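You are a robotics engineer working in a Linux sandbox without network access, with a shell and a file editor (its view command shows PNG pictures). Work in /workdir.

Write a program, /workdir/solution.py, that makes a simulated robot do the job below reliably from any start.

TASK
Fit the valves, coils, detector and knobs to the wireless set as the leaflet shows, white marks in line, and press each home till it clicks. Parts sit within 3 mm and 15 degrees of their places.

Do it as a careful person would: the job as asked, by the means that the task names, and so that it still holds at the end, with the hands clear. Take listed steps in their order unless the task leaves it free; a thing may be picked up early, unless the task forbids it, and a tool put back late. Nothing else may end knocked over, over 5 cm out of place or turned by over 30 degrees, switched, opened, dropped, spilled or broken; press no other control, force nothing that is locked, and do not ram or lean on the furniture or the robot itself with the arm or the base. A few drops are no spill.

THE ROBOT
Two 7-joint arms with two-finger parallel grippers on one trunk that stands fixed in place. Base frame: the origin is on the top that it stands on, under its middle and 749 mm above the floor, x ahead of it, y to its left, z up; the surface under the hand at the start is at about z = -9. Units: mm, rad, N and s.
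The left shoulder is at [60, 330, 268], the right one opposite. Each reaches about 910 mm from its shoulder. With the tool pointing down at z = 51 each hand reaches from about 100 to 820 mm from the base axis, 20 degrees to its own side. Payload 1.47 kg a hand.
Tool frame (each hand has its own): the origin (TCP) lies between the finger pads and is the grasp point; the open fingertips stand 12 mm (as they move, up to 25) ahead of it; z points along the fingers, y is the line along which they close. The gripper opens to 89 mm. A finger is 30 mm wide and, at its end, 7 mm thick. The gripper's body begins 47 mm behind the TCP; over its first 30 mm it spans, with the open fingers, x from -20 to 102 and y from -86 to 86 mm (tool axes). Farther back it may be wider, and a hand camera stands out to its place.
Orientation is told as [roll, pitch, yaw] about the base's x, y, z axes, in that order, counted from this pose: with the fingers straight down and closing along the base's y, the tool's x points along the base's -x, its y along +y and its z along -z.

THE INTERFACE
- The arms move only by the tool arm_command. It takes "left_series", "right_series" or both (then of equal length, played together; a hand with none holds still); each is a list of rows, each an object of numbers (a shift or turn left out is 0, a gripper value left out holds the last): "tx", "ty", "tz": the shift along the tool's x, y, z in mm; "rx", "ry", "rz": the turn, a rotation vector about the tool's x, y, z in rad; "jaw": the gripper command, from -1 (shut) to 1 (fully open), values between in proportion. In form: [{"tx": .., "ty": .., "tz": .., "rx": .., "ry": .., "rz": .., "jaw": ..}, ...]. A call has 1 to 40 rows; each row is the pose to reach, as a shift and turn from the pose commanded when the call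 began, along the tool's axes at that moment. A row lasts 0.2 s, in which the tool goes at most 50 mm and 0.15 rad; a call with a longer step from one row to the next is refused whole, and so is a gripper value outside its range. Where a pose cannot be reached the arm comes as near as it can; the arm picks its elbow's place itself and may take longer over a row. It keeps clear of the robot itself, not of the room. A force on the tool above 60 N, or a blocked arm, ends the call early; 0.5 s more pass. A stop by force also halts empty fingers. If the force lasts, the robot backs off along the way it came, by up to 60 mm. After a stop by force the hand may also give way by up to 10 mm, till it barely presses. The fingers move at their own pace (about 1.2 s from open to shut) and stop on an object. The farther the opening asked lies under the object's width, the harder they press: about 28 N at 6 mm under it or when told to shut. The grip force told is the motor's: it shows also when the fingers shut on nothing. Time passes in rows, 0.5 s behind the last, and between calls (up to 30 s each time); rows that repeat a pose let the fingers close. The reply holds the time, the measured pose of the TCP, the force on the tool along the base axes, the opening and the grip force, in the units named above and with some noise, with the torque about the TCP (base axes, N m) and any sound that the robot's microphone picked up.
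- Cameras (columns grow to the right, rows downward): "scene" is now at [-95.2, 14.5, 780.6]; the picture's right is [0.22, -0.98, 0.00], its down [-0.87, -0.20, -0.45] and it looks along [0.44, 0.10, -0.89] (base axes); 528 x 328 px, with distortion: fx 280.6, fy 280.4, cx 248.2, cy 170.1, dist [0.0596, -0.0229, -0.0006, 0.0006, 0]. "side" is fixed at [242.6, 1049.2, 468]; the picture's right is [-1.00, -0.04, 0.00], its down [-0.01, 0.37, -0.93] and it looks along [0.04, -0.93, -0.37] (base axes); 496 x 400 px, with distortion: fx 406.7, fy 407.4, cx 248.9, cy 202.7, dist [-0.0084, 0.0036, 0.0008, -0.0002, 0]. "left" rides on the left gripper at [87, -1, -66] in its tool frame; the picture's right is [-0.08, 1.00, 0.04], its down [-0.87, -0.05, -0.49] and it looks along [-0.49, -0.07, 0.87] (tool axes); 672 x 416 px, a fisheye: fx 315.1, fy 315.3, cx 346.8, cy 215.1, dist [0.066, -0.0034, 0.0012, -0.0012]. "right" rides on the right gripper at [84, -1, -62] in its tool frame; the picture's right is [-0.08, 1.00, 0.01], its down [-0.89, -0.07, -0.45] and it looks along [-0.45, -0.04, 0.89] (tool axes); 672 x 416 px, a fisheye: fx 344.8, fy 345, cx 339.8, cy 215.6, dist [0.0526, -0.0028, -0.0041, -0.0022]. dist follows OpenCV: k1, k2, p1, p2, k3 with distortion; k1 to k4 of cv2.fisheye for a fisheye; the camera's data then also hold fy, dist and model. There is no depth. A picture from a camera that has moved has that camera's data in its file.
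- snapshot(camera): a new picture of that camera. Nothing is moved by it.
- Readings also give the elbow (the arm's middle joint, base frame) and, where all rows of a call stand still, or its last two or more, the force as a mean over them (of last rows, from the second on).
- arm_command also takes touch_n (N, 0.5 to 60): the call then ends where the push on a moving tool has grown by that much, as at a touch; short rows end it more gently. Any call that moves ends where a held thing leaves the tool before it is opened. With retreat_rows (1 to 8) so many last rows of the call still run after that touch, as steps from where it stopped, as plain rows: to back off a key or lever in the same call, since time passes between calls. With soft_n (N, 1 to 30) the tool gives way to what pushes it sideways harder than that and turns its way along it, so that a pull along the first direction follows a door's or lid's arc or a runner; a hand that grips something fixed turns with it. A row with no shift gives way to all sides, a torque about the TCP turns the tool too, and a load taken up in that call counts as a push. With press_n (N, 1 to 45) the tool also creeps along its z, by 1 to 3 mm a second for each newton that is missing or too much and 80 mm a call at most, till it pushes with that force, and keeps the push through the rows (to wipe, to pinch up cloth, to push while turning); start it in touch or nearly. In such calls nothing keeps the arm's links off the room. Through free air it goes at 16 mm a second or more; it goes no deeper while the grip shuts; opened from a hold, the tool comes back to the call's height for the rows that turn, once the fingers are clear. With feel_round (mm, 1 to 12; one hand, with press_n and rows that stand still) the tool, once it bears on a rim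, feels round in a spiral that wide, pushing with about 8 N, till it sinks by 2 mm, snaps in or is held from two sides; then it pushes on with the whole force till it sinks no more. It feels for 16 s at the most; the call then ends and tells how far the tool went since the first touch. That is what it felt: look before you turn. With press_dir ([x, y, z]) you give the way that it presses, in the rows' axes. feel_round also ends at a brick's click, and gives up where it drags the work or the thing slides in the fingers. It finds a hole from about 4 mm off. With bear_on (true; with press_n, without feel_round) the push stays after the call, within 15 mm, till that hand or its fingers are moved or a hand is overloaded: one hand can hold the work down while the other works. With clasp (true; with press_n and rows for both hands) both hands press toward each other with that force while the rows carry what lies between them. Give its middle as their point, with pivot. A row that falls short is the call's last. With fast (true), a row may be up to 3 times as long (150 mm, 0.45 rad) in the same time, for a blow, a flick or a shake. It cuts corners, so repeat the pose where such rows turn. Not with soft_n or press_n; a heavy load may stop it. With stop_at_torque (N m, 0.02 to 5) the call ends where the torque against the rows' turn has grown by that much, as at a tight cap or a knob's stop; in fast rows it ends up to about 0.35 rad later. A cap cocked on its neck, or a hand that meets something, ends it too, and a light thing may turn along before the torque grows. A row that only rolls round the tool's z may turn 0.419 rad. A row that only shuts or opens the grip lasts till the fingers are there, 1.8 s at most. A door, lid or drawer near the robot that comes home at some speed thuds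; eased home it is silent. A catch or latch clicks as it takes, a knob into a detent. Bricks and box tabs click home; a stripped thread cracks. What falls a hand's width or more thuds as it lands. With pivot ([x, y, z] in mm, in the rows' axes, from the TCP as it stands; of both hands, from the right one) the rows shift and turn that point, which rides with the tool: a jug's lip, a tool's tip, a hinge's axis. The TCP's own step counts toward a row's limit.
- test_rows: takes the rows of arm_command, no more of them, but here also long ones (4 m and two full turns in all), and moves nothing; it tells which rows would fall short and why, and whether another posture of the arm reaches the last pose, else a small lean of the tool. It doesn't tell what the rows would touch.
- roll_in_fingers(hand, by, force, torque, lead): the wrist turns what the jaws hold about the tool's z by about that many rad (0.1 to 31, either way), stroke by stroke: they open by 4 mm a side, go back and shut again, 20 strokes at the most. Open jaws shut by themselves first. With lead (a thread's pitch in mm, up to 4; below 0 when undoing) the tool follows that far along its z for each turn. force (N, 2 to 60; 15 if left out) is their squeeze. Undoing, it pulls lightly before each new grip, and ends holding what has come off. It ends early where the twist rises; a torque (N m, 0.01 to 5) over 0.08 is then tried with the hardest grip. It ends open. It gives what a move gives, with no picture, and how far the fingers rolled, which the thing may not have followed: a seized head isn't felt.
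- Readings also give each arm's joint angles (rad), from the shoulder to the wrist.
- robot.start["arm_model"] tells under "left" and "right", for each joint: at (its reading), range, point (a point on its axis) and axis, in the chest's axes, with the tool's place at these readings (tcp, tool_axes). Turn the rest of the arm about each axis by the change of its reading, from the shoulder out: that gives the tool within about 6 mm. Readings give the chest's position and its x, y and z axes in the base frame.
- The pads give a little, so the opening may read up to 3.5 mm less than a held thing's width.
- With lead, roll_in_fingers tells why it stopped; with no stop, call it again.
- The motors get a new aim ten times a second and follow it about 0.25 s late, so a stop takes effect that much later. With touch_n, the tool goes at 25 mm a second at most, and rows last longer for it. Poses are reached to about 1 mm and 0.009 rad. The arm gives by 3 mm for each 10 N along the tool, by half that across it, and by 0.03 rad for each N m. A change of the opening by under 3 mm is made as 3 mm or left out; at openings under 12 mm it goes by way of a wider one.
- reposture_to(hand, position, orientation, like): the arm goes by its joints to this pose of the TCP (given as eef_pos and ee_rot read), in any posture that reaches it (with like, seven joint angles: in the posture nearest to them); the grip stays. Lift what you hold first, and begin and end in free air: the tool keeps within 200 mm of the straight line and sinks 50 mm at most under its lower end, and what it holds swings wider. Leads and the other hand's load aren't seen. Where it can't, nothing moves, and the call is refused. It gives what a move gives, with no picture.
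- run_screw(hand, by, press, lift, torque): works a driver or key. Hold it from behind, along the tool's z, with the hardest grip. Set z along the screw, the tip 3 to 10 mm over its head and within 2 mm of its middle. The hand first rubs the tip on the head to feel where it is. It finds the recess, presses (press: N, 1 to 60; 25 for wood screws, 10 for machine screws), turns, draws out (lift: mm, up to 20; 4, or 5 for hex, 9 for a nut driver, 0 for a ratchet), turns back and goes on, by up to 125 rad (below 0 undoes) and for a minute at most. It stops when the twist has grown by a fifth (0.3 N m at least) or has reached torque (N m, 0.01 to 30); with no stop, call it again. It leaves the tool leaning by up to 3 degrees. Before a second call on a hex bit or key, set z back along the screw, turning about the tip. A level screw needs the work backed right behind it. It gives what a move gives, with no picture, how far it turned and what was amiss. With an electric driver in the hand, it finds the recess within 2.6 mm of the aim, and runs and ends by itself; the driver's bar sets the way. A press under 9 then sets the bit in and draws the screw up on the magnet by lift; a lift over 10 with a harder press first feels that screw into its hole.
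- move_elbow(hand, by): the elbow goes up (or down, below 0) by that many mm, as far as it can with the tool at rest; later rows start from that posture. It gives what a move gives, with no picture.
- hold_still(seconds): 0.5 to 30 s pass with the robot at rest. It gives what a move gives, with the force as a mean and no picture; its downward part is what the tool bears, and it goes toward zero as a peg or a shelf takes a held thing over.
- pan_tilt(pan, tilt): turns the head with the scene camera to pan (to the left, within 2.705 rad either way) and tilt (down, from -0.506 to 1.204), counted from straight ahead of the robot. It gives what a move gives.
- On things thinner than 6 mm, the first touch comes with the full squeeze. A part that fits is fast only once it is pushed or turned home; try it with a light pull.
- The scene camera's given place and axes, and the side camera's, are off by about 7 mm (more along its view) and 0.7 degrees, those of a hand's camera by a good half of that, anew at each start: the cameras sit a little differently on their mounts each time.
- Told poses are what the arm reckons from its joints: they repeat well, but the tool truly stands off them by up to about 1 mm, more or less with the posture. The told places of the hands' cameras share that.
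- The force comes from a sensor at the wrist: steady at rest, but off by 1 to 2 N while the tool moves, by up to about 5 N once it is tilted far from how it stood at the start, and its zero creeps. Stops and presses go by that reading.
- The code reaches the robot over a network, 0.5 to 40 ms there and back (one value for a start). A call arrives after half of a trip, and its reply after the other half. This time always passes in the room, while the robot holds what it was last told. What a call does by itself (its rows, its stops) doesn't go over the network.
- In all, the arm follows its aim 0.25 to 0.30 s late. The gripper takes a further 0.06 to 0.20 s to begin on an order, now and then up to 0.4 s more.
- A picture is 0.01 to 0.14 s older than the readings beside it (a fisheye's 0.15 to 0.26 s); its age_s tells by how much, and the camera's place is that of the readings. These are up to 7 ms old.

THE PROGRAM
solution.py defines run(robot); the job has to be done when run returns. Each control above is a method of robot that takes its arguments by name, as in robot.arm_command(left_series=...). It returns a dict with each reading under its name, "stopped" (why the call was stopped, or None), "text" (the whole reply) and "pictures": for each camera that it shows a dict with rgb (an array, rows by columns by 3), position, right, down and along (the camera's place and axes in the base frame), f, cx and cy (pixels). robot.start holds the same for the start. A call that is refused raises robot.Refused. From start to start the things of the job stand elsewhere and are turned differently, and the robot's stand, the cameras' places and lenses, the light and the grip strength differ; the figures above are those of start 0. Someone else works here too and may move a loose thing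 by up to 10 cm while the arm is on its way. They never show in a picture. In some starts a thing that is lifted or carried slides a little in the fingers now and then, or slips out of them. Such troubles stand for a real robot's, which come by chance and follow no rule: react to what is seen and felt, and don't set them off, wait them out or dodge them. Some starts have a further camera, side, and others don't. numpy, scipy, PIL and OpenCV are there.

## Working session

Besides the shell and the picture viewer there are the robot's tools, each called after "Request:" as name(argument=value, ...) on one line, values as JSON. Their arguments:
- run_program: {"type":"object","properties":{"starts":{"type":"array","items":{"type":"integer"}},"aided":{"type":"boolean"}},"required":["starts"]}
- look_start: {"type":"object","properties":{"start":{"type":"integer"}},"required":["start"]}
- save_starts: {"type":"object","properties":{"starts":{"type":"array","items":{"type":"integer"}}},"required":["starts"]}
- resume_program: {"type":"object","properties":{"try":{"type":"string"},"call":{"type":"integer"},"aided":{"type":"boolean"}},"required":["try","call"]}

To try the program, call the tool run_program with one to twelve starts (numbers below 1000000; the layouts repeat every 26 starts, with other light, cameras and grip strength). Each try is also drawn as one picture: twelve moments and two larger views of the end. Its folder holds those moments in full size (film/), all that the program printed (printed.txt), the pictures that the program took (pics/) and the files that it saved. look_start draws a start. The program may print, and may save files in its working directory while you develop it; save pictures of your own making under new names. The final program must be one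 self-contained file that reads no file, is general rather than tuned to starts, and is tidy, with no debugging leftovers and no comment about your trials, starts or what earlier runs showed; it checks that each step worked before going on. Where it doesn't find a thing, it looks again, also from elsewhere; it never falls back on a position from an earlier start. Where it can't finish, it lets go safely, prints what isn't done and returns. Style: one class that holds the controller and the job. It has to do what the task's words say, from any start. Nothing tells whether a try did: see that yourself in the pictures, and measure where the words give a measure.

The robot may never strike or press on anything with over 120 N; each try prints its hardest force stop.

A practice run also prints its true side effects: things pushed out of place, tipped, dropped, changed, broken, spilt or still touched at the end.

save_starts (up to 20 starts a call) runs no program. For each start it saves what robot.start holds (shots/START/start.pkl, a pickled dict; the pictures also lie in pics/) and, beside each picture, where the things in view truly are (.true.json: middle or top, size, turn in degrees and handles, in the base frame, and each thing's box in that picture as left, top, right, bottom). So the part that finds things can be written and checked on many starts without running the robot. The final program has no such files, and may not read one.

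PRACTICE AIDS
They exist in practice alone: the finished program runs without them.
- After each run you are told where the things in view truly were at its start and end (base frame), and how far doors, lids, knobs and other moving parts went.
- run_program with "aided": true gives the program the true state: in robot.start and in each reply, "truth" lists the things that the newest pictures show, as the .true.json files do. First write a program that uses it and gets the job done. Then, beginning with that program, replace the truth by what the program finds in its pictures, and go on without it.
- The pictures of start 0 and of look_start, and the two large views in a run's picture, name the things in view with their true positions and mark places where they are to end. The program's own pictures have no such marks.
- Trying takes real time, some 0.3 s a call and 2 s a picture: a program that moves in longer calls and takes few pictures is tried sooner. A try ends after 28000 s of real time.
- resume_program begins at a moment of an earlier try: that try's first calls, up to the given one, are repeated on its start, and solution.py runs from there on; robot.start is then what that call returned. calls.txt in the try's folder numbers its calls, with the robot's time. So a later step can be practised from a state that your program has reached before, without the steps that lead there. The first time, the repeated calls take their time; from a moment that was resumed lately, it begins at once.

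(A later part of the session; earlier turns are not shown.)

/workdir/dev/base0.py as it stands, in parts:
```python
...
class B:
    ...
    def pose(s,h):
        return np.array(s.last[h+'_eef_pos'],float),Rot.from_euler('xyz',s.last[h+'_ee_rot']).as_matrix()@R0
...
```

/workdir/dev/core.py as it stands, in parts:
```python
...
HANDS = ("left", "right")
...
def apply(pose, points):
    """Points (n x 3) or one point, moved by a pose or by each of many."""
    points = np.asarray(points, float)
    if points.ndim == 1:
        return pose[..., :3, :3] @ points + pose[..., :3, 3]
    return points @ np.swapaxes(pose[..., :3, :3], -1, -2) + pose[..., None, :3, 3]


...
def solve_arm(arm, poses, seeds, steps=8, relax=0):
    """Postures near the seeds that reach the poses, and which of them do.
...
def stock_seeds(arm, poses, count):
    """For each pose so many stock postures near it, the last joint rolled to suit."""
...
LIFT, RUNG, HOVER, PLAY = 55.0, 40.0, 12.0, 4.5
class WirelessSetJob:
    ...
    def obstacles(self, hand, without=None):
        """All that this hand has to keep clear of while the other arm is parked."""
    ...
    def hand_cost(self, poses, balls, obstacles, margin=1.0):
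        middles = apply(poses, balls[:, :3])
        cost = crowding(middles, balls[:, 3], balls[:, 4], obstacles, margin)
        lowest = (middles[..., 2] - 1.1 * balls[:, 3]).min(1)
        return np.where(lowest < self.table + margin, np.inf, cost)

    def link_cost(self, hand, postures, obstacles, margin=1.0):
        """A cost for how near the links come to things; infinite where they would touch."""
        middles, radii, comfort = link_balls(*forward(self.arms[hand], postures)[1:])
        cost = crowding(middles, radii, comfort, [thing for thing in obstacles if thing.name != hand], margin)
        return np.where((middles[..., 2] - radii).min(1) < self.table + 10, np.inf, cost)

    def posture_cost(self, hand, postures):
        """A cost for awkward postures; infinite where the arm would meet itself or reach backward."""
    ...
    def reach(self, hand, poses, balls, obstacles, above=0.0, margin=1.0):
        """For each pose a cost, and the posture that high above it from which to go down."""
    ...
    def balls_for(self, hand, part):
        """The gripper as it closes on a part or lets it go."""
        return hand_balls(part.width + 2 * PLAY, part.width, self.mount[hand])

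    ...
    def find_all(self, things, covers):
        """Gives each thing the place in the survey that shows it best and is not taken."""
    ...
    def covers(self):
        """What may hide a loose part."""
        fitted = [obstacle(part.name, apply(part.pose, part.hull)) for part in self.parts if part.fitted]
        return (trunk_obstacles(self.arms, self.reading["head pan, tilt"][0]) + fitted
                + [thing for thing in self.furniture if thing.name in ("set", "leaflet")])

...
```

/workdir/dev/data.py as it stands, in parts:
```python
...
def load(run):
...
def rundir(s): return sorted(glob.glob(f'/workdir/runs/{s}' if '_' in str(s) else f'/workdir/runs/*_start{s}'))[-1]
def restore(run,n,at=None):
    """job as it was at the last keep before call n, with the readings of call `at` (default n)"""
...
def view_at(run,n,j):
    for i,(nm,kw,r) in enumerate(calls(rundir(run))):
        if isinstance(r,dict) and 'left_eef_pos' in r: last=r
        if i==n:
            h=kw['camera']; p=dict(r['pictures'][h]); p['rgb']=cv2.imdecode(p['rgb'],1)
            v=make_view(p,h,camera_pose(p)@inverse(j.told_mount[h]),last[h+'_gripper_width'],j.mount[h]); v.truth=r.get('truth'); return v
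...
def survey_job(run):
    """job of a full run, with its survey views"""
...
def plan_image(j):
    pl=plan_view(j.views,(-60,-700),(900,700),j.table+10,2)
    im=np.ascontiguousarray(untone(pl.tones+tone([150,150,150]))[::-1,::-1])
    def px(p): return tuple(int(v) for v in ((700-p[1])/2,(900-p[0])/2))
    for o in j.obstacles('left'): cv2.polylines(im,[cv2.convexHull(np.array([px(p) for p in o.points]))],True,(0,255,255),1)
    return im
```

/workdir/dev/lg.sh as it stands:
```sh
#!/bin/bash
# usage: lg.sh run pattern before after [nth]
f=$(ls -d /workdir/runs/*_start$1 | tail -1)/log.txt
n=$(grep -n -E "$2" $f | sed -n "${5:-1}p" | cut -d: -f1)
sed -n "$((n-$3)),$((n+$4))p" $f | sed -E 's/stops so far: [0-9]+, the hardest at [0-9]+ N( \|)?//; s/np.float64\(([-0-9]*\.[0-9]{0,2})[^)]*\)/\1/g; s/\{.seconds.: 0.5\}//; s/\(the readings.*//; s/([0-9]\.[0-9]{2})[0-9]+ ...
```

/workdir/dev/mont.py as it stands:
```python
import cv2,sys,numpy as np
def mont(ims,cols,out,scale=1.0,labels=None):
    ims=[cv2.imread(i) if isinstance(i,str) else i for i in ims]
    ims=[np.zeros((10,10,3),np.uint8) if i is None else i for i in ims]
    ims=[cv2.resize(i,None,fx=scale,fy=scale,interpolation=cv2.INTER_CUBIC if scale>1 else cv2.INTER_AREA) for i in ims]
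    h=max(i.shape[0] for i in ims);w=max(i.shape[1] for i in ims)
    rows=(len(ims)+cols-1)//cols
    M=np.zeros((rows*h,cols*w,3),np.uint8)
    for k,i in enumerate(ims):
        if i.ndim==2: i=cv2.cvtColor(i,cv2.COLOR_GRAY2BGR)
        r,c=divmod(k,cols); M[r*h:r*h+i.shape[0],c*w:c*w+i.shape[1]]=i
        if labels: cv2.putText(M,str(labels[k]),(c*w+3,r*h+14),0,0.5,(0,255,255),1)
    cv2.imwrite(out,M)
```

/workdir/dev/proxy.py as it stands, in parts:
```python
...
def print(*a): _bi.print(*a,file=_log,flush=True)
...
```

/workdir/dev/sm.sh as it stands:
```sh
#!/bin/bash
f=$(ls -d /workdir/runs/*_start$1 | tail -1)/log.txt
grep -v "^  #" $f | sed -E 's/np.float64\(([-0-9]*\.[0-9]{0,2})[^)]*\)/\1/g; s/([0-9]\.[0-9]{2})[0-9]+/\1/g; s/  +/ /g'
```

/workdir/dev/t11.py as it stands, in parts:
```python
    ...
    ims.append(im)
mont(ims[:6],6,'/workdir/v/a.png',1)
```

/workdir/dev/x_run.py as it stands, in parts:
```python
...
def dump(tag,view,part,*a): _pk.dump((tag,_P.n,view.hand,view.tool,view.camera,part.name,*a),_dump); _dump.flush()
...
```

```bash
cd /workdir/dev; ./sm.sh 183 | grep -B8 -m1 "no place" | cut -c1-220; ./sm.sh 185 | grep -B8 -m1 "no place" | cut -c1-220;  echo; ./sm.sh 192 | cut -c1-200 | sed -n 20,62p
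```

```text
PRESS purple coil [-2.67 1.49 14.62] 0.45
spot orange coil [(0.72, 0, -0.02), (0.46, 0, -0.02), (0.03, 44, 1.0)]
located OFF [-0.62 -0.5 1. ] yaw 0.6 tilt 91
PLAN orange coil left False 9.8 (90, 0.9) [418.33 402.31 6.62] [ 521.62 -148. 6.63]
confirm 0.81 (0.15, 0.00)
 both 0.84 (0.04, 0.00) low -0.01 [-0. 1. -0.02] OFF [-0.53 -0.45 1. ] yaw 0.4 tilt 91
in hand 0.92 1.17
grip [0.13 0.84 0.2 ] [-0.01 -0.01 0.01] OFF [ 0.4 -0.92 1.21] yaw 0.3 tilt 91
TROUBLE orange coil there is no place to bring it to
PRESS small knob [-3.59 -3.82 40.05] -0.13
spot crystal detector [(0.75, 1, -0.0), (0.51, 2, -0.03), (0.08, 22, 1.0)]
located OFF [-0.26 0.46 1. ] yaw 0.2 tilt 90
PLAN crystal detector left False 7.3 (90, 0.7) [415.99 61.5 9. ] [508.96 324.96 9.01]
confirm 0.77 (0.53, 0.00)
 both 0.82 (0.32, 0.00) low -0.01 [-0. 1. -0.] OFF [-0.2 -0.06 0.99] yaw 0.0 tilt 90
in hand 0.42 0.67
grip [0.05 0.12 0.07] [-0.01 -0. 0.01] OFF [-0.47 0.57 0.12] yaw 1.1 tilt 91
TROUBLE crystal detector there is no place to bring it to

in hand 0.77 1.02
 mark in hand 0.0 0.42
grip [-0.01 0.08 -0. ] [-0. 0. 0.] OFF [0.35 0.05 1.18] yaw 1.1 tilt 0
deck 0.87 [-0.03 -0.27 0. ]
in hand 0.72 0.97
 mark in hand 0.0 0.43
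grip [ 0.03 -0.01 0.03] [-0. 0. 0.] OFF [0.06 0.11 0.44] yaw 0.6 tilt 0
deck 0.82 [-0.1 -0.1 -0.01]
probe [0. 0.] 5.8
PRESS tuning knob [-2.65 -0.48 26.89] -3.55
spot tuning knob [(0.69, 1, 1.0), (0.43, 1, 1.0), (0.25, 7, -0.34)]
located OFF [0.5 0.41 0.58] yaw -1.5 tilt 0
mark 0.0 0.82
PLAN tuning knob right True 3.8 (30, 2.3) [ 132.61 -226.67 -6.16] [ 394.12 -271.51 65.19]
confirm 0.63 (1.04, 0.00)
 both 0.72 (0.63, 0.00) low -0.02 [0. 0. 1.] OFF [-0.06 1.24 0.56] yaw -1.3 tilt 0
in hand 0.72 0.97
 mark in hand 62.0 0.23
grip [-0.02 0.14 -0.02] [ 0. 0. -0.] OFF [-0.1 0.76 55.34] yaw -0.3 tilt 0
GOAL tuning knob True 1.5 [ 394.12 -271.51 65.19]
in hand 0.70 0.95
 mark in hand 59.99 0.37
grip [-0. 0.13 -0. ] [-30.54 0.27 -51.65] OFF [-84.1 -88.02 69.72] yaw 61.2 tilt 0
deck 0.76 [-0.33 0.64 -0. ]
in hand 0.58 0.83
 mark in hand 298.0 0.18
grip [0.02 0.2 0.03] [ 0. -0. -0.] OFF [-85.63 -88.52 25.66] yaw 0.7 tilt 0
deck 0.69 [ 0.45 -0.18 0. ]
probe [0. 0.] 2.1
probe [-1.63 -0.47] 6.0
PRESS tuning knob [-1. 0.27 13.86] -0.26
spot small knob [(0.84, 0, 1.0), (0.5, 0, 1.0), (0.45, 1, 0.0)]
located OFF [ 0.25 -0.27 0.21] yaw -10.3 tilt 0
PLAN small knob right True 0.6 (15, 0.0) [165.25 162.73 -6.05] [ 436.63 -227.16 65.2 ]
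confirm 0.78 (0.25, 0.02)
 both 0.88 (0.12, 0.00) low 0.00 [ 0. -0. 1.] OFF [ 0.49 -0.18 0.22] yaw -10.0 tilt 0
in hand 0.53 0.78
grip [0.02 0.18 0.03] [-0. 0. 0.] OFF [ 0.16 0.04 -0.08] yaw -10.0 tilt 0
GOAL small knob True 0.5 [ 436.63 -227.16 65.2 ]
in hand 0.51 0.76
grip [0.03 0.1 0.03] [ 0. 0. -0.] OFF [ 0.16 -0.19 0.43] yaw -9.8 tilt 0
deck 0.89 [ 0.17 -0.06 0.02]
in hand 0.5 0.75
```

```bash
cd /workdir/dev; W=200 ./lg.sh 188 "drag purple" 8 4 2; ./sm.sh 188 | grep -E "^located|^drag" | sed -n 6,12p; W=200 ./lg.sh 188 "drag purple" 3 2 1
```

```text
  #410 spot/look_at/look snap left
spot purple coil [(0.66, 1, -0.02), (0.45, 1, -0.02), (0.05, 37, 1.0)]
located OFF [-0.61 -0.71 -0.58] yaw -0.4 tilt 91
  #411 rise/move/follow l t622.9 p[196.3, 188.0, 208.5] F[0.6, 0.9, -1.5] w0.0 g17.5   cpu 5.0
  #412 travel/<genexpr>/swing l t625.7 p[142.2, 240.0, 92.3] F[-0.3, 1.8, -1.5] w0.0 g17.4  
  #413 drag/touch_top/set_jaw l t626.6 p[142.8, 239.1, 92.8] F[-0.4, 1.4, -1.4] w0.0 g17.4  
  #414 touch_top/move/follow l t628.8 p[143.4, 239.2, 53.2] F[-0.3, 1.9, -1.4] w0.0 g17.2 {'touch_n': 4} 
  #415 touch_top/move/follow l t631.9 p[144.4, 239.4, 37.5] F[-0.3, 1.6, -1.2] w0.0 g18.0 {'touch_n': 3} stopped in row 13 (left hand): TOUCH
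drag purple coil [214.05  50.81   0.  ] 23.6 [-0.64  0.01 -0.77]
  #416 drag/move/follow l t639.5 p[356.8, 289.8, 18.1] F[-3.5, 0.3, 4.7] w0.0 g17.6 {'press_n': 5} 
  #417 rise/move/follow l t640.4 p[357.1, 290.3, 72.4] F[-0.2, 1.4, -1.1] w0.0 g17.7  
  #418 travel/<genexpr>/swing l t642.3 p[331.9, 297.5, 120.4] F[0.6, 0.3, -0.2] w0.0 g17.7  
  #419 spot/look_at/look l t643.3 p[332.2, 297.3, 120.4] F[0.6, 0.4, -0.3] w0.0 g17.9  
located OFF [-0.41 0.41 -0.1 ] yaw 179.8 tilt 90
located OFF [-0.55 -0.88 -0.58] yaw -0.2 tilt 91
drag purple coil [213.92 51.38 0. ] 23.6 [-0.65 0. -0.76]
located OFF [-0.61 -0.71 -0.58] yaw -0.4 tilt 91
drag purple coil [214.05 50.81 0. ] 23.6 [-0.64 0.01 -0.77]
located OFF [-0.85 -0.92 -0.58] yaw 0.7 tilt 91
drag purple coil [214.01 51. 0. ] 23.6 [-0.64 0. -0.76]
  #335 drag/touch_top/set_jaw l t508.9 p[142.4, 239.3, 92.5] F[-0.3, 1.5, -1.1] w0.0 g17.8  
  #336 touch_top/move/follow l t511.1 p[143.0, 239.2, 53.0] F[-0.6, 1.8, -0.7] w0.0 g17.4 {'touch_n': 4} 
  #337 touch_top/move/follow l t514.1 p[143.1, 239.0, 37.6] F[-0.5, 1.7, -1.1] w0.0 g17.3 {'touch_n': 3} stopped in row 13 (left hand): TOUCH
drag purple coil [213.92  51.38   0.  ] 23.6 [-0.65  0.   -0.76]
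  #338 drag/move/follow l t521.7 p[355.5, 290.6, 18.3] F[-3.8, 1.6, 4.8] w0.0 g17.2 {'press_n': 5} 
  #339 rise/move/follow l t522.6 p[355.7, 291.1, 72.0] F[-0.4, 1.7, -1.3] w0.0 g17.9  
```

```bash
cd /workdir/dev; cat >> data.py <<'EOF'
def state(start,n,at=None):
    r=rundir(start).split('/')[-1]; j,p=restore(r,n,at); f=f'/tmp/plan_{r}.pk'
    if not os.path.exists(f):
        J=survey_job(r); J.find_all([],J.covers()); J.plan.views=J.plan.worth=None; pickle.dump((J.plan,plan_image(J)),open(f,'wb'))
    j.plan,j.image=pickle.load(open(f,'rb')); return j,p
EOF
cat > tmp.py <<'EOF'
from data import *
j,p=state(188,410); print(p.name,p.pose,apply(p.pose,p.waist*Z))
cv2.imwrite('/workdir/v/a.png',j.image)
for h in HANDS:
    tools=p.pose@p.grips.poses; b=j.balls_for(h,p); obs=j.obstacles(h,p)
    level=(abs(tools[:,2,1])<.52)&(tools[:,2,2]<.1); c0=np.isfinite(j.hand_cost(tools,b,[],1.5)); c1=np.isfinite(j.hand_cost(tools,b,obs,1.5))
    c2=np.isfinite(j.reach(h,tools,b,obs,0,1.5)[0]); c3=np.isfinite(j.reach(h,tools,b,obs,LIFT,1.5)[0])
    print(h,len(tools),level.sum(),(level&c0).sum(),(level&c1).sum(),(level&c2).sum(),(level&c3).sum())
    for T in tools[level&c1][::4]:
        q,good=solve_arm(j.arms[h],np.repeat(T[None],3,0),stock_seeds(j.arms[h],T[None],3),10,6)
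        print('  ',T[:3,2],T[:3,0],good,j.link_cost(h,q,obs),j.posture_cost(h,q),q[0])
EOF
OMP_NUM_THREADS=1 python3 tmp.py
```

```text
purple coil [[  0.42  -0.02  -0.91 151.49]
 [ -0.91  -0.01  -0.42 245.41]
 [ -0.     1.    -0.02  -0.08]
 [  0.     0.     0.     1.  ]] [117.86 230.01  -0.85]
left 730 410 39 0 0 0
right 730 410 39 0 0 0
```

View /workdir/v/a.png

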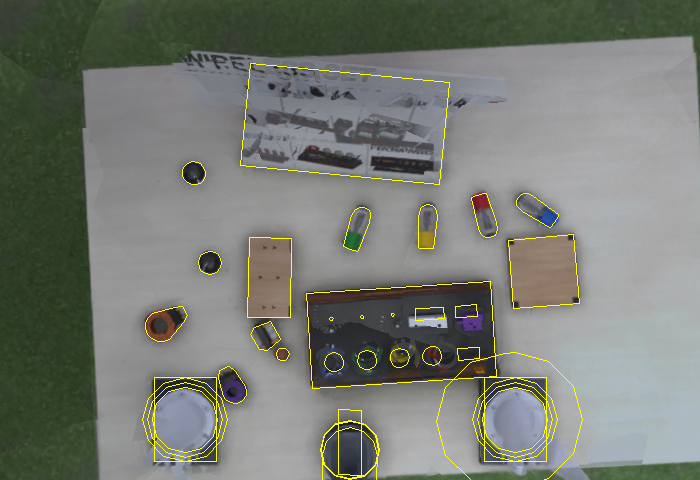

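```bash
cd /workdir/dev; cat > tmp.py <<'EOF'
from data import *
ims=[]
for s,ns in ((190,(219,222)),(201,(145,148)),(195,(127,130))):
    r=rundir(s).split('/')[-1]; j,p=restore(r,ns[0])
    ims.append(np.hstack([np.clip(view_at(r,n,j).rgb[...,::-1],0,255).astype(np.uint8) for n in ns]))
cv2.imwrite('/workdir/v/a.png',np.vstack(ims))
EOF
OMP_NUM_THREADS=1 python3 tmp.py; W=150 ./lg.sh 190 "TROUBLE" 2 14; ./sm.sh 195 | grep -A8 -m1 "left the tool" | cut -c1-150
```

```text
GOAL tuning knob True 0.2 [320.75 215.54  66.45]
  #103 travel/<genexpr>/swing l t173.0 p[440.2, 575.9, 113.7] F[3.3, -4.2, 2.4] w18.9 g0.1  stopped (left hand): the held thing left the tool; the com
TROUBLE tuning knob the left arm stopped (left hand): the held thing left the tool; the commanded pose is now 
  #104 back_off/let_go/set_jaw l t174.3 p[433.3, 584.4, 111.7] F[-0.2, -0.4, 0.0] w36.7 g0.2  
  #105 rise/move/follow l t175.8 p[434.0, 583.9, 167.0] F[-0.3, -0.3, -0.2] w36.7 g0.1  
  #106 rise/move/follow l t177.2 p[434.3, 584.2, 206.5] F[-0.4, -0.4, -0.1] w36.7 g0.1  
  #107 travel/<genexpr>/swing l t178.8 p[477.1, 559.3, 140.1] F[-0.4, -0.1, 0.0] w36.7 g0.0  
  #108 spot/look_at/look l t179.9 p[476.9, 559.4, 140.2] F[-0.4, -0.2, -0.2] w36.7 g0.1  
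  #109 spot/look_at/look snap left
  #110 travel/<genexpr>/swing l t181.2 p[490.1, 520.7, 125.1] F[0.0, 0.3, -0.3] w37.2 g0.2  
  #111 spot/look_at/look l t182.2 p[489.9, 520.6, 124.8] F[0.0, 0.3, -0.2] w36.7 g0.1  
  #112 spot/look_at/look snap left
spot tuning knob [(0.3, 2, 1.0), (0.26, 2, 1.0), (0.15, 8, -0.34)]
spot crystal detector [(0.57, 0, -0.0), (0.43, 0, -0.0), (0.06, 93, 1.0)]
spot tuning knob [(0.11, 18, 0.85), (0.07, 17, -0.34), (0.06, 4, 1.0)]
  #113 travel/<genexpr>/swing l t187.6 p[504.1, 523.7, 245.1] F[-0.1, 0.3, -0.2] w37.2 g0.0   cpu 4.2
  #114 spot/look_at/look l t188.6 p[504.2, 523.6, 244.6] F[0.0, 0.0, -0.1] w36.7 g0.1  
TROUBLE tuning knob the left arm stopped (left hand): the held thing left the tool; the commanded pose is now 
spot tuning knob [(0.08, 5, 1.0), (0.04, 23, -0.34), (-0.09, 102, 1.0)]
spot tuning knob [(0.09, 6, 1.0), (0.04, 62, 1.0), (0.02, 179, -0.34)]
spot tuning knob [(0.11, 1, 1.0), (-0.04, 70, 1.0), (-0.05, 63, -0.34)]
spot red valve [(0.71, 1, 0.05), (0.42, 1, 0.05), (0.39, 57, 0.05)]
spot tuning knob [(0.18, 7, 0.96), (0.14, 1, -0.34), (-0.13, 143, -0.34)]
spot tuning knob [(0.05, 7, 1.0), (-0.06, 80, 1.0), (-0.08, 81, -0.34)]
spot tuning knob [(0.03, 4, 1.0), (0.0, 31, -0.34), (-0.04, 51, 1.0)]
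spot red valve [(0.81, 0, 0.05), (0.48, 0, 0.05), (0.4, 56, 0.05)]
```

View /workdir/v/a.png

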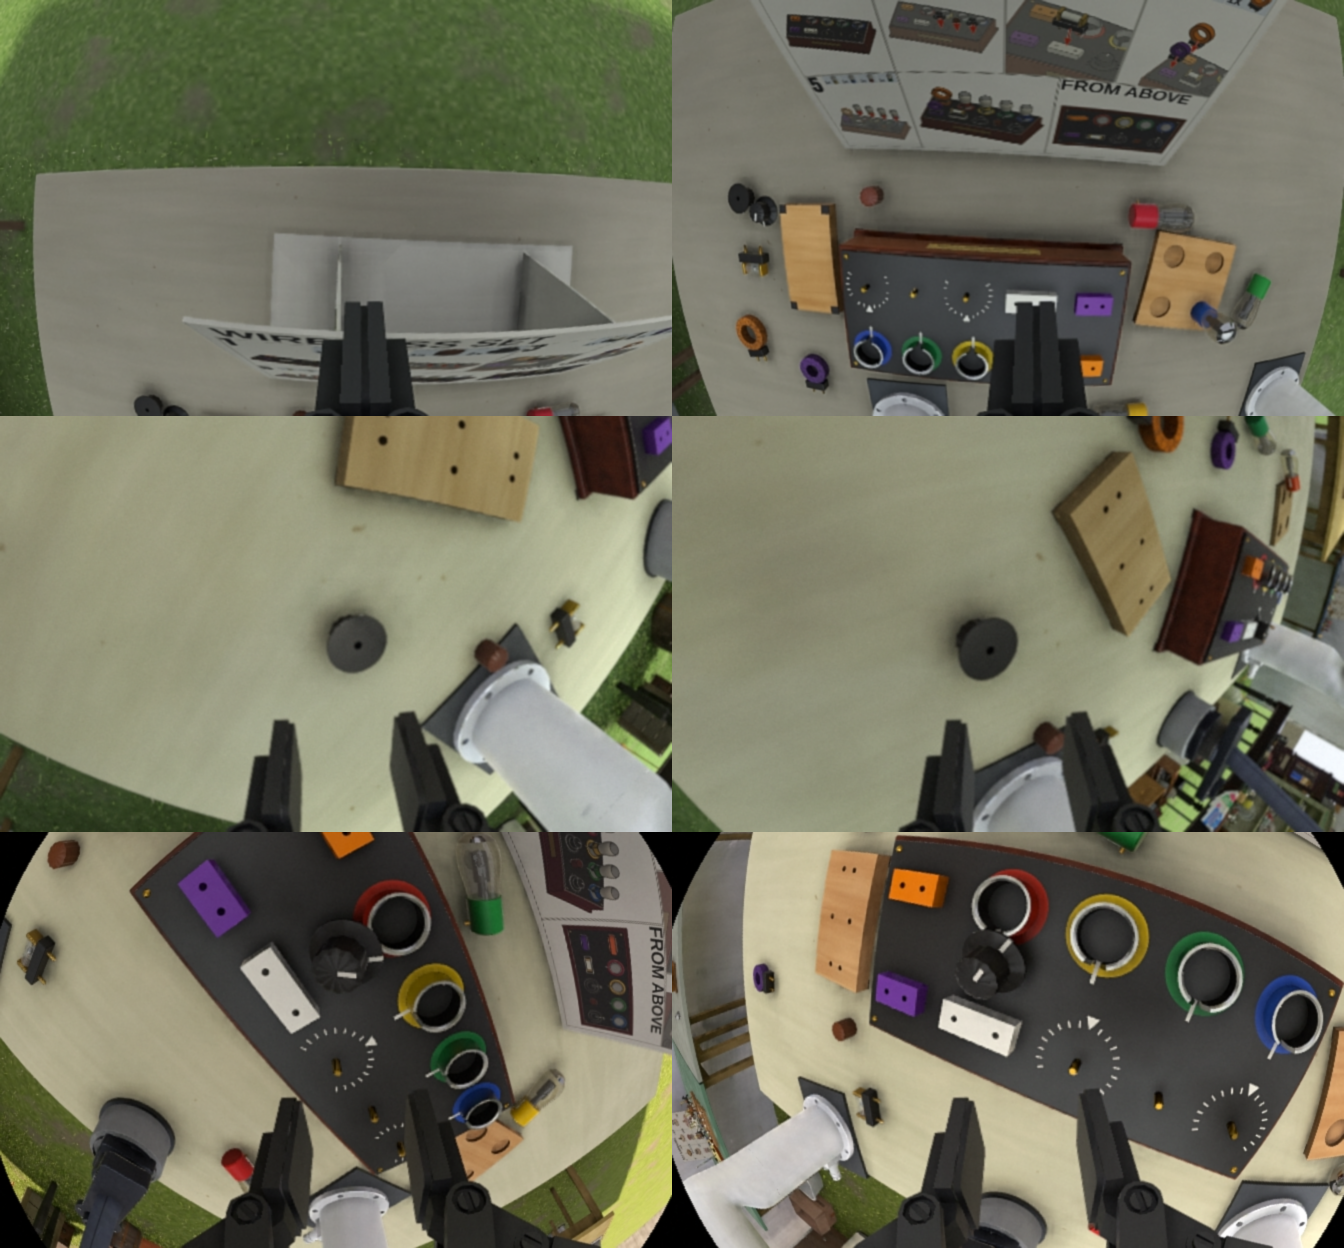

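```bash
cd /workdir/dev; export W=190; ./lg.sh 199 "finds no way" 5 22; echo; ./lg.sh 201 "finds no way" 5 12; echo; ./lg.sh 188 "finds no way" 5 7; echo; ./lg.sh 200 "finds no way" 6 2; echo; ./sm.sh 193 | grep -B3 "did not show" | cut -c1-150
```

```text
  #406 spot/look_at/look snap left
spot purple coil [(0.62, 17, -0.02), (0.09, 4, -0.02), (0.04, 48, 1.0)]
located OFF [-0.14  0.13  0.83] yaw 0.4 tilt 91
PLAN purple coil left False 11.3 (120, 4.5) [ 60.11 130.41   6.34] [330.73 242.73   6.33]
  #407 next_step/take/set_jaw l t658.1 p[112.4, 54.6, 95.5] F[-0.5, 0.1, 0.3] w57.6 g0.0   cpu 5.2
TROUBLE purple coil the left arm finds no way to its goal
  #408 rise/move/follow l t662.1 p[112.0, 55.0, 135.4] F[0.1, -0.3, 0.3] w57.6 g0.1   cpu 2.6
  #409 travel/<genexpr>/swing l t664.0 p[96.2, 126.3, 195.1] F[-0.3, -0.2, 0.2] w57.6 g0.0  
  #410 travel/move/follow l t665.3 p[97.2, 126.0, 116.1] F[-0.4, -0.2, 0.5] w57.2 g0.0  
  #411 spot/look_at/look l t666.4 p[97.3, 125.9, 116.5] F[-0.1, -0.3, 0.3] w57.6 g0.1  
  #412 spot/look_at/look snap left
  #413 rise/move/follow l t667.4 p[96.9, 125.5, 155.5] F[-0.1, -0.4, 0.2] w57.6 g0.1  
  #414 travel/<genexpr>/swing l t669.0 p[105.2, 70.2, 136.0] F[-0.3, -0.2, 0.2] w57.6 g0.1  
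  #415 travel/move/follow l t670.0 p[105.4, 71.2, 96.2] F[-0.1, -0.2, 0.0] w57.6 g0.1  
  #416 spot/look_at/look l t671.0 p[105.5, 71.1, 96.6] F[-0.3, -0.4, 0.0] w57.6 g0.0  
  #417 spot/look_at/look snap left
spot purple coil [(0.63, 0, -0.02), (0.41, 0, -0.02), (0.03, 28, 0.24)]
located OFF [-0.11  0.37  0.83] yaw 0.5 tilt 91
PLAN purple coil left False 14.3 (120, 7.5) [ 60.12 130.71   6.34] [330.73 242.73   6.33]
  #418 next_step/take/set_jaw l t676.7 p[105.5, 71.1, 96.6] F[-0.1, -0.2, 0.3] w57.6 g0.2   cpu 4.7
TROUBLE purple coil the left arm finds no way to its goal
  #419 rise/move/follow l t680.6 p[105.2, 71.0, 136.9] F[-0.2, -0.3, -0.2] w57.6 g0.0   cpu 2.4
  #420 travel/<genexpr>/swing l t682.3 p[96.4, 126.2, 155.3] F[-0.3, -0.6, 0.3] w57.6 g0.0  
  #421 travel/move/follow l t683.3 p[97.0, 126.6, 115.8] F[-0.4, 0.0, 0.1] w57.6 g0.0  
  #422 spot/look_at/look l t684.3 p[97.1, 126.4, 116.1] F[-0.3, -0.1, 0.3] w57.6 g0.0  
  #423 spot/look_at/look snap left
  #424 rise/move/follow l t685.3 p[96.6, 125.4, 155.8] F[-0.4, -0.4, 0.0] w57.6 g0.0  
  #425 travel/<genexpr>/swing l t687.1 p[105.2, 70.3, 135.6] F[-0.5, -0.1, -0.1] w57.6 g0.1  

  #387 travel/<genexpr>/swing l t651.5 p[531.6, 215.4, 373.9] F[0.8, -1.2, 1.1] w31.0 g0.0  
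  #388 travel/<genexpr>/swing l t652.7 p[338.8, 140.6, 173.0] F[0.3, -0.8, 0.9] w31.0 g0.1  
  #389 travel/<genexpr>/swing REFUSED it found no way there; nothing moved
  #391 swing/glide/follow l t659.5 p[245.4, 198.3, 101.8] F[-0.1, 0.3, 0.8] w31.0 g0.0  
  #392 <genexpr>/swing/glide left hand would fall short: row 30, 31 (row 30: the arm would meet the robot's body; short by 4.0 mm and 0.01 rad; no clear posture reaches the last pose from he
TROUBLE small knob the left arm finds no way to its goal
  #393 rise/move/follow l t660.9 p[245.4, 197.6, 142.5] F[0.1, -0.2, 0.6] w31.0 g0.0  
  #394 <genexpr>/swing/swing l t663.1 p[394.4, 57.2, 190.8] F[1.4, -0.6, 0.2] w31.0 g0.0  
  #395 travel/<genexpr>/swing l t665.4 p[125.3, 214.7, 146.6] F[0.7, 0.5, -0.8] w31.0 g0.1  
  #396 travel/move/follow l t666.3 p[126.5, 214.1, 105.7] F[1.1, 1.0, -1.3] w31.0 g0.1  
  #397 spot/look_at/look l t667.4 p[126.5, 214.0, 106.1] F[1.0, 0.9, -1.0] w31.0 g0.1  
  #398 spot/look_at/look snap left
  #399 travel/<genexpr>/swing l t669.2 p[192.2, 248.2, 244.4] F[0.1, 0.6, -0.6] w31.0 g0.1  
  #400 travel/move/follow l t670.7 p[192.3, 248.6, 122.3] F[0.1, 1.1, -0.6] w31.0 g0.0  
  #401 spot/look_at/look l t671.8 p[192.3, 248.5, 122.8] F[0.3, 1.1, -0.4] w31.0 g0.1  
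  #402 spot/look_at/look snap left
spot crystal detector [(0.57, 2, 0.0), (0.41, 2, -0.0), (0.06, 22, 1.0)]
spot small knob [(0.45, 1, 1.0), (0.39, 1, 1.0), (0.18, 3, 0.0)]

  #1239 swing/glide/follow l t1944.8 p[717.6, -10.3, 422.5] F[1.0, -1.3, -0.3] w61.2 g23.1  
  #1241 swing/glide/follow l t1951.9 p[585.2, -139.8, 376.3] F[0.1, -0.8, -0.7] w61.2 g22.3  
  #1243 swing/glide/follow l t1959.7 p[399.1, -227.6, 361.3] F[-0.3, -0.4, -1.4] w61.2 g23.1  
  #1245 swing/glide/follow l t1966.7 p[208.3, -238.9, 393.9] F[-0.3, 0.6, -1.3] w61.2 g22.8  
  #1246 travel/move/follow l t1968.0 p[207.3, -237.8, 346.0] F[-0.4, 0.5, -1.7] w61.2 g22.3  left hand out of reach, approached as far as the arm can: row 3 (row 3: the arm would meet the ot
TROUBLE orange coil the left arm finds no way to its goal
GOAL orange coil True 1.7 [ 190.27 -238.85   74.47]
  #1247 travel/<genexpr>/swing l t1971.4 p[333.3, -13.4, 416.3] F[0.1, -0.6, -1.2] w61.2 g22.3   cpu 0.9
  #1248 travel/<genexpr>/swing l t1973.1 p[207.0, -238.8, 352.4] F[-0.4, 0.6, -1.7] w61.2 g22.8  
  #1249 travel/move/follow l t1974.6 p[206.8, -237.8, 348.4] F[-0.4, 0.4, -1.7] w61.2 g22.1  left hand out of reach, approached as far as the arm can: row 1 (row 1: the arm would meet the ot
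TROUBLE orange coil the left arm finds no way to its goal
GOAL orange coil True 4.6 [ 190.27 -238.85   74.47]
  #1250 rise/move/follow l t1976.7 p[207.3, -237.6, 387.8] F[-0.4, 0.6, -2.1] w61.2 g23.0   cpu 1.0

  #388 rise/move/follow r t574.0 p[149.0, -186.8, 82.6] F[-0.5, 1.3, -1.3] w35.2 g21.9  
  #389 next_step/take/look r t575.1 p[149.0, -186.8, 82.7] F[-0.5, 1.3, -1.4] w35.2 g22.3  
  #390 next_step/take/look snap right
in hand 0.79  1.04
grip [0.1  0.06 0.1 ] [ 0.   -0.   -0.01] OFF [-0.18  0.64  1.6 ] yaw -9.4 tilt 87
GOAL red valve False 12.6 [492.   133.73  13.04]
TROUBLE red valve the right arm finds no way to its goal
  #391 rise/move/follow r t581.7 p[148.4, -186.6, 123.2] F[-0.7, 1.1, -1.1] w35.2 g22.2   cpu 5.3
GOAL red valve False 12.7 [492.   133.73  13.04]

in hand 0.83 1.08
grip [ 0.01 -0.02 0.01] [ 0.01 -0. -0.01] OFF [ 0.12 -0.03 1.05] yaw 0.5 tilt 1
deck 0.20 [-4.43 2.54 0.01]
TROUBLE purple coil the set did not show where it had stood
--
in hand 0.84 1.09
grip [ 0.04 -0.07 0.05] [ 0.02 -0. -0.02] OFF [ 0.71 -0.31 0.32] yaw 0.4 tilt 0
deck 0.17 [-2.78 1.96 0.01]
TROUBLE purple coil the set did not show where it had stood
```

```bash
cd /workdir; wc -l src/*.py; cat src/d_const.py; cat src/g_plan.py
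```

```text
  130 src/a_geometry.py
  183 src/b1_things.py
  401 src/b2_vision.py
  154 src/c_arm.py
    9 src/d_const.py
  275 src/e_motion.py
  287 src/f_look.py
  112 src/g_plan.py
  282 src/h_job.py
 1833 total
# ---------------------------------------------------------------- the job

PARKED = np.array([-1.45, -0.25, 0.0, 1.8, 0.0, 1.6, 0.0])
# What the left camera looks at in a survey (x, y, the picture's turn); the right one mirrors it.
SURVEY = [(150, 540, 270), (480, 520, 270), (760, 330, 180), (720, 0, 180), (450, 200, 180),
          (380, -40, 90), (250, 230, 90), (110, 90, 180)]
LIFT, RUNG, HOVER, PLAY = 55.0, 40.0, 12.0, 4.5



    # ------------------------------------------------------------ planning a transfer

    def grip_costs(self, hand, part, poses, grips, above):
        """Costs and postures (poses by grips) for holding a part at each pose by each grip."""
        tools = (poses[:, None] @ grips).reshape(-1, 4, 4)
        balls = self.balls_for(hand, part)
        cost, postures = np.full(len(tools), np.inf), np.zeros((len(tools), 7))
        level = (abs(tools[:, 2, 1]) < 0.52) & (tools[:, 2, 2] < 0.1)
        cost[level], postures[level] = self.reach(hand, tools[level], balls, self.obstacles(hand, part), above, 1.5)
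        cost += 12 * tools[:, 2, 1] ** 2
        return cost.reshape(len(poses), len(grips)), postures.reshape(len(poses), len(grips), 7)

    def seats(self, part):
        """The poses in which a part is rightly fitted."""
        count = 1 if part.marked else 4 if part.kind == "knob" else 2
        return self.deck @ part.seat @ turn(np.outer(circle(count), Z))

    def seat_costs(self, hand, part, grips):
        """As grip_costs, for pressing a part home: best from straight above, with its mark in view."""
        cost, postures = self.grip_costs(hand, part, self.seats(part), grips, part.entry + LIFT)
        cost += 3.3 * np.clip(np.arccos(np.clip(-grips[:, 2, 2], -1, 1)) - 0.15, 0, 2)
        if part.kind == "valve":
            cost += 1.5 * (1 + grips[:, 1, 0])
        return cost, postures

    def room(self, part, points):
        """How far points lie from the table's edge and from everything but the part."""
        gaps = [distance_to(thing.faces, points) for thing in self.obstacles("left", part)]
        return np.min(gaps + [-40 - distance_to(self.top, points[..., :2])], 0)

    def free_spots(self, part, count=12):
        """Bare places on the table, near the part and its seat but spread out, and their costs."""
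        known = np.concatenate([thing.points for thing in self.obstacles("left") if thing.low[2] < 30])
        places = self.plan.points[::8, ::8].reshape(-1, 3)
        mottled = np.uint8(~self.plan.seen | (norm(self.plan.tones) > 0.25))
        bare = cv2.distanceTransform(1 - mottled, cv2.DIST_L2, 3)[::8, ::8].ravel() * self.plan.pitch
        among = 50 - distance_to(faces_of(known[:, :2]), places[:, :2])
        room = np.min([bare, among, self.room(part, places)], 0)
        detour = norm(places - part.pose[:3, 3]) + norm(places - self.seats(part)[0, :3, 3])
        cramped = np.clip([110 - room, 0.6 * (260 - places[:, 0])], 0, None).sum(0)
        cost = np.where(room > 45, detour / 500 + cramped / 40, np.inf)
        spots, left = [], cost.copy()
        while len(spots) < count and np.isfinite(left.min()):
            spots.append(left.argmin())
            left[norm(places - places[spots[-1]]) < 90] = np.inf
        return places[spots] * (1, 1, 0) + self.table * Z, cost[spots]

    def onward_costs(self, part, poses):
        """For poses in which a part rests alike, roughly the cost of bringing it from each to its seat."""
        onward, tools = np.full(len(poses), 18.0), poses[0] @ part.grips.poses
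        lying = poses[0, 2, 2] < 0.9
        for hand in HANDS:
            clear = self.hand_cost(tools, self.balls_for(hand, part), [], 1.5) == 0
            fitting = clear & (abs(tools[:, 2, 1]) < 0.14)
            grips = part.grips.poses[fitting]
            seating = 11 + 5 * np.maximum(grips[:, 2, 2], -0.7)
            if not (part.marked and lying):
                seating = np.minimum(seating + 4, self.seat_costs(hand, part, grips)[0].min(0))
            seating += part.grips.cost[fitting]
            few = varied(grips, seating)
            taking = self.grip_costs(hand, part, poses, grips[few], LIFT)[0]
            onward = np.minimum(onward, (taking + seating[few]).min(1, initial=np.inf))
        return onward

    def stopovers(self, part):
        """For each way to rest, poses in which to put a part down and the costs of going on from them."""
        spots, spot_cost = self.free_spots(part)
        for rest in (poses[0] for poses in part.rests if apply(poses[0], part.hull)[:, 2].min() < 1):
            goals = (shift(spots)[:, None] @ turn(np.outer(circle(8), Z)) @ rest).reshape(-1, 4, 4)
            onward = self.onward_costs(part, goals).reshape(-1, 8)
            if part.marked and rest[2, 2] > 0.9:
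                onward[:] = onward.mean(1, keepdims=True)
            yield goals, (onward + spot_cost[:, None]).ravel() + 2 + 3 * part.moves

    def holds_on(self, part):
        """For each hand, the grips by which it can take a part (or holds it), their costs and postures."""
        if self.held:
            hand = self.held.hand
            return [(hand, inverse(self.held.grip)[None], np.zeros(1), self.posture(hand)[None])]
        found = []
        for hand in HANDS:
            (cost,), (postures,) = self.grip_costs(hand, part, part.pose[None], part.grips.poses, LIFT)
            good = np.isfinite(cost)
            if good.any():
                found.append((hand, part.grips.poses[good], (cost + part.grips.cost)[good], postures[good]))
        return found

    def plan_transfer(self, part):
        """The best way to bring a part to its seat, or else to a spot from which that can be done."""
        def consider(hand, grips, taking, starts, goals, cost, postures, final):
            cost = cost + taking + 0.1 * abs(postures - starts).max(2)
            if cost.size:
                goal, grip = np.unravel_index(cost.argmin(), cost.shape)
                plans.append(Record(cost=cost.min(), hand=hand, grip=grips[grip], over_part=starts[grip],
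                                    goal=goals[goal], over_goal=postures[goal, grip], final=final))
                plans[-1].dbg = round(np.degrees(np.arccos(-grips[grip][2, 2].clip(-1, 1)))), round(float(taking[grip]), 1)  # DEV

        holds, plans = self.holds_on(part), [Record(cost=np.inf)]
        if stands(part) or not part.marked:
            for hold in holds:
                cost, postures = self.seat_costs(hold[0], part, hold[1])
                consider(*hold, self.seats(part), cost + 3 * max(part.misses - 1, 0) ** 2, postures, True)
        if holds and min(plan.cost for plan in plans) > 6:
            for (goals, onward), (hand, grips, taking, starts) in itertools.product(self.stopovers(part), holds):
                tools = goals[0] @ grips
                taking = taking + self.hand_cost(tools, self.balls_for(hand, part), [], 1.5)
                taking += 6 * np.clip(tools[:, 2, 2] + 0.7, 0, 1) ** 2
                few = varied(grips, taking)
                cost, postures = self.grip_costs(hand, part, goals, grips[few], LIFT)
                consider(hand, grips[few], taking[few], starts[few], goals, cost + onward[:, None], postures, False)
        return min(plans, key=lambda plan: plan.cost)
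```

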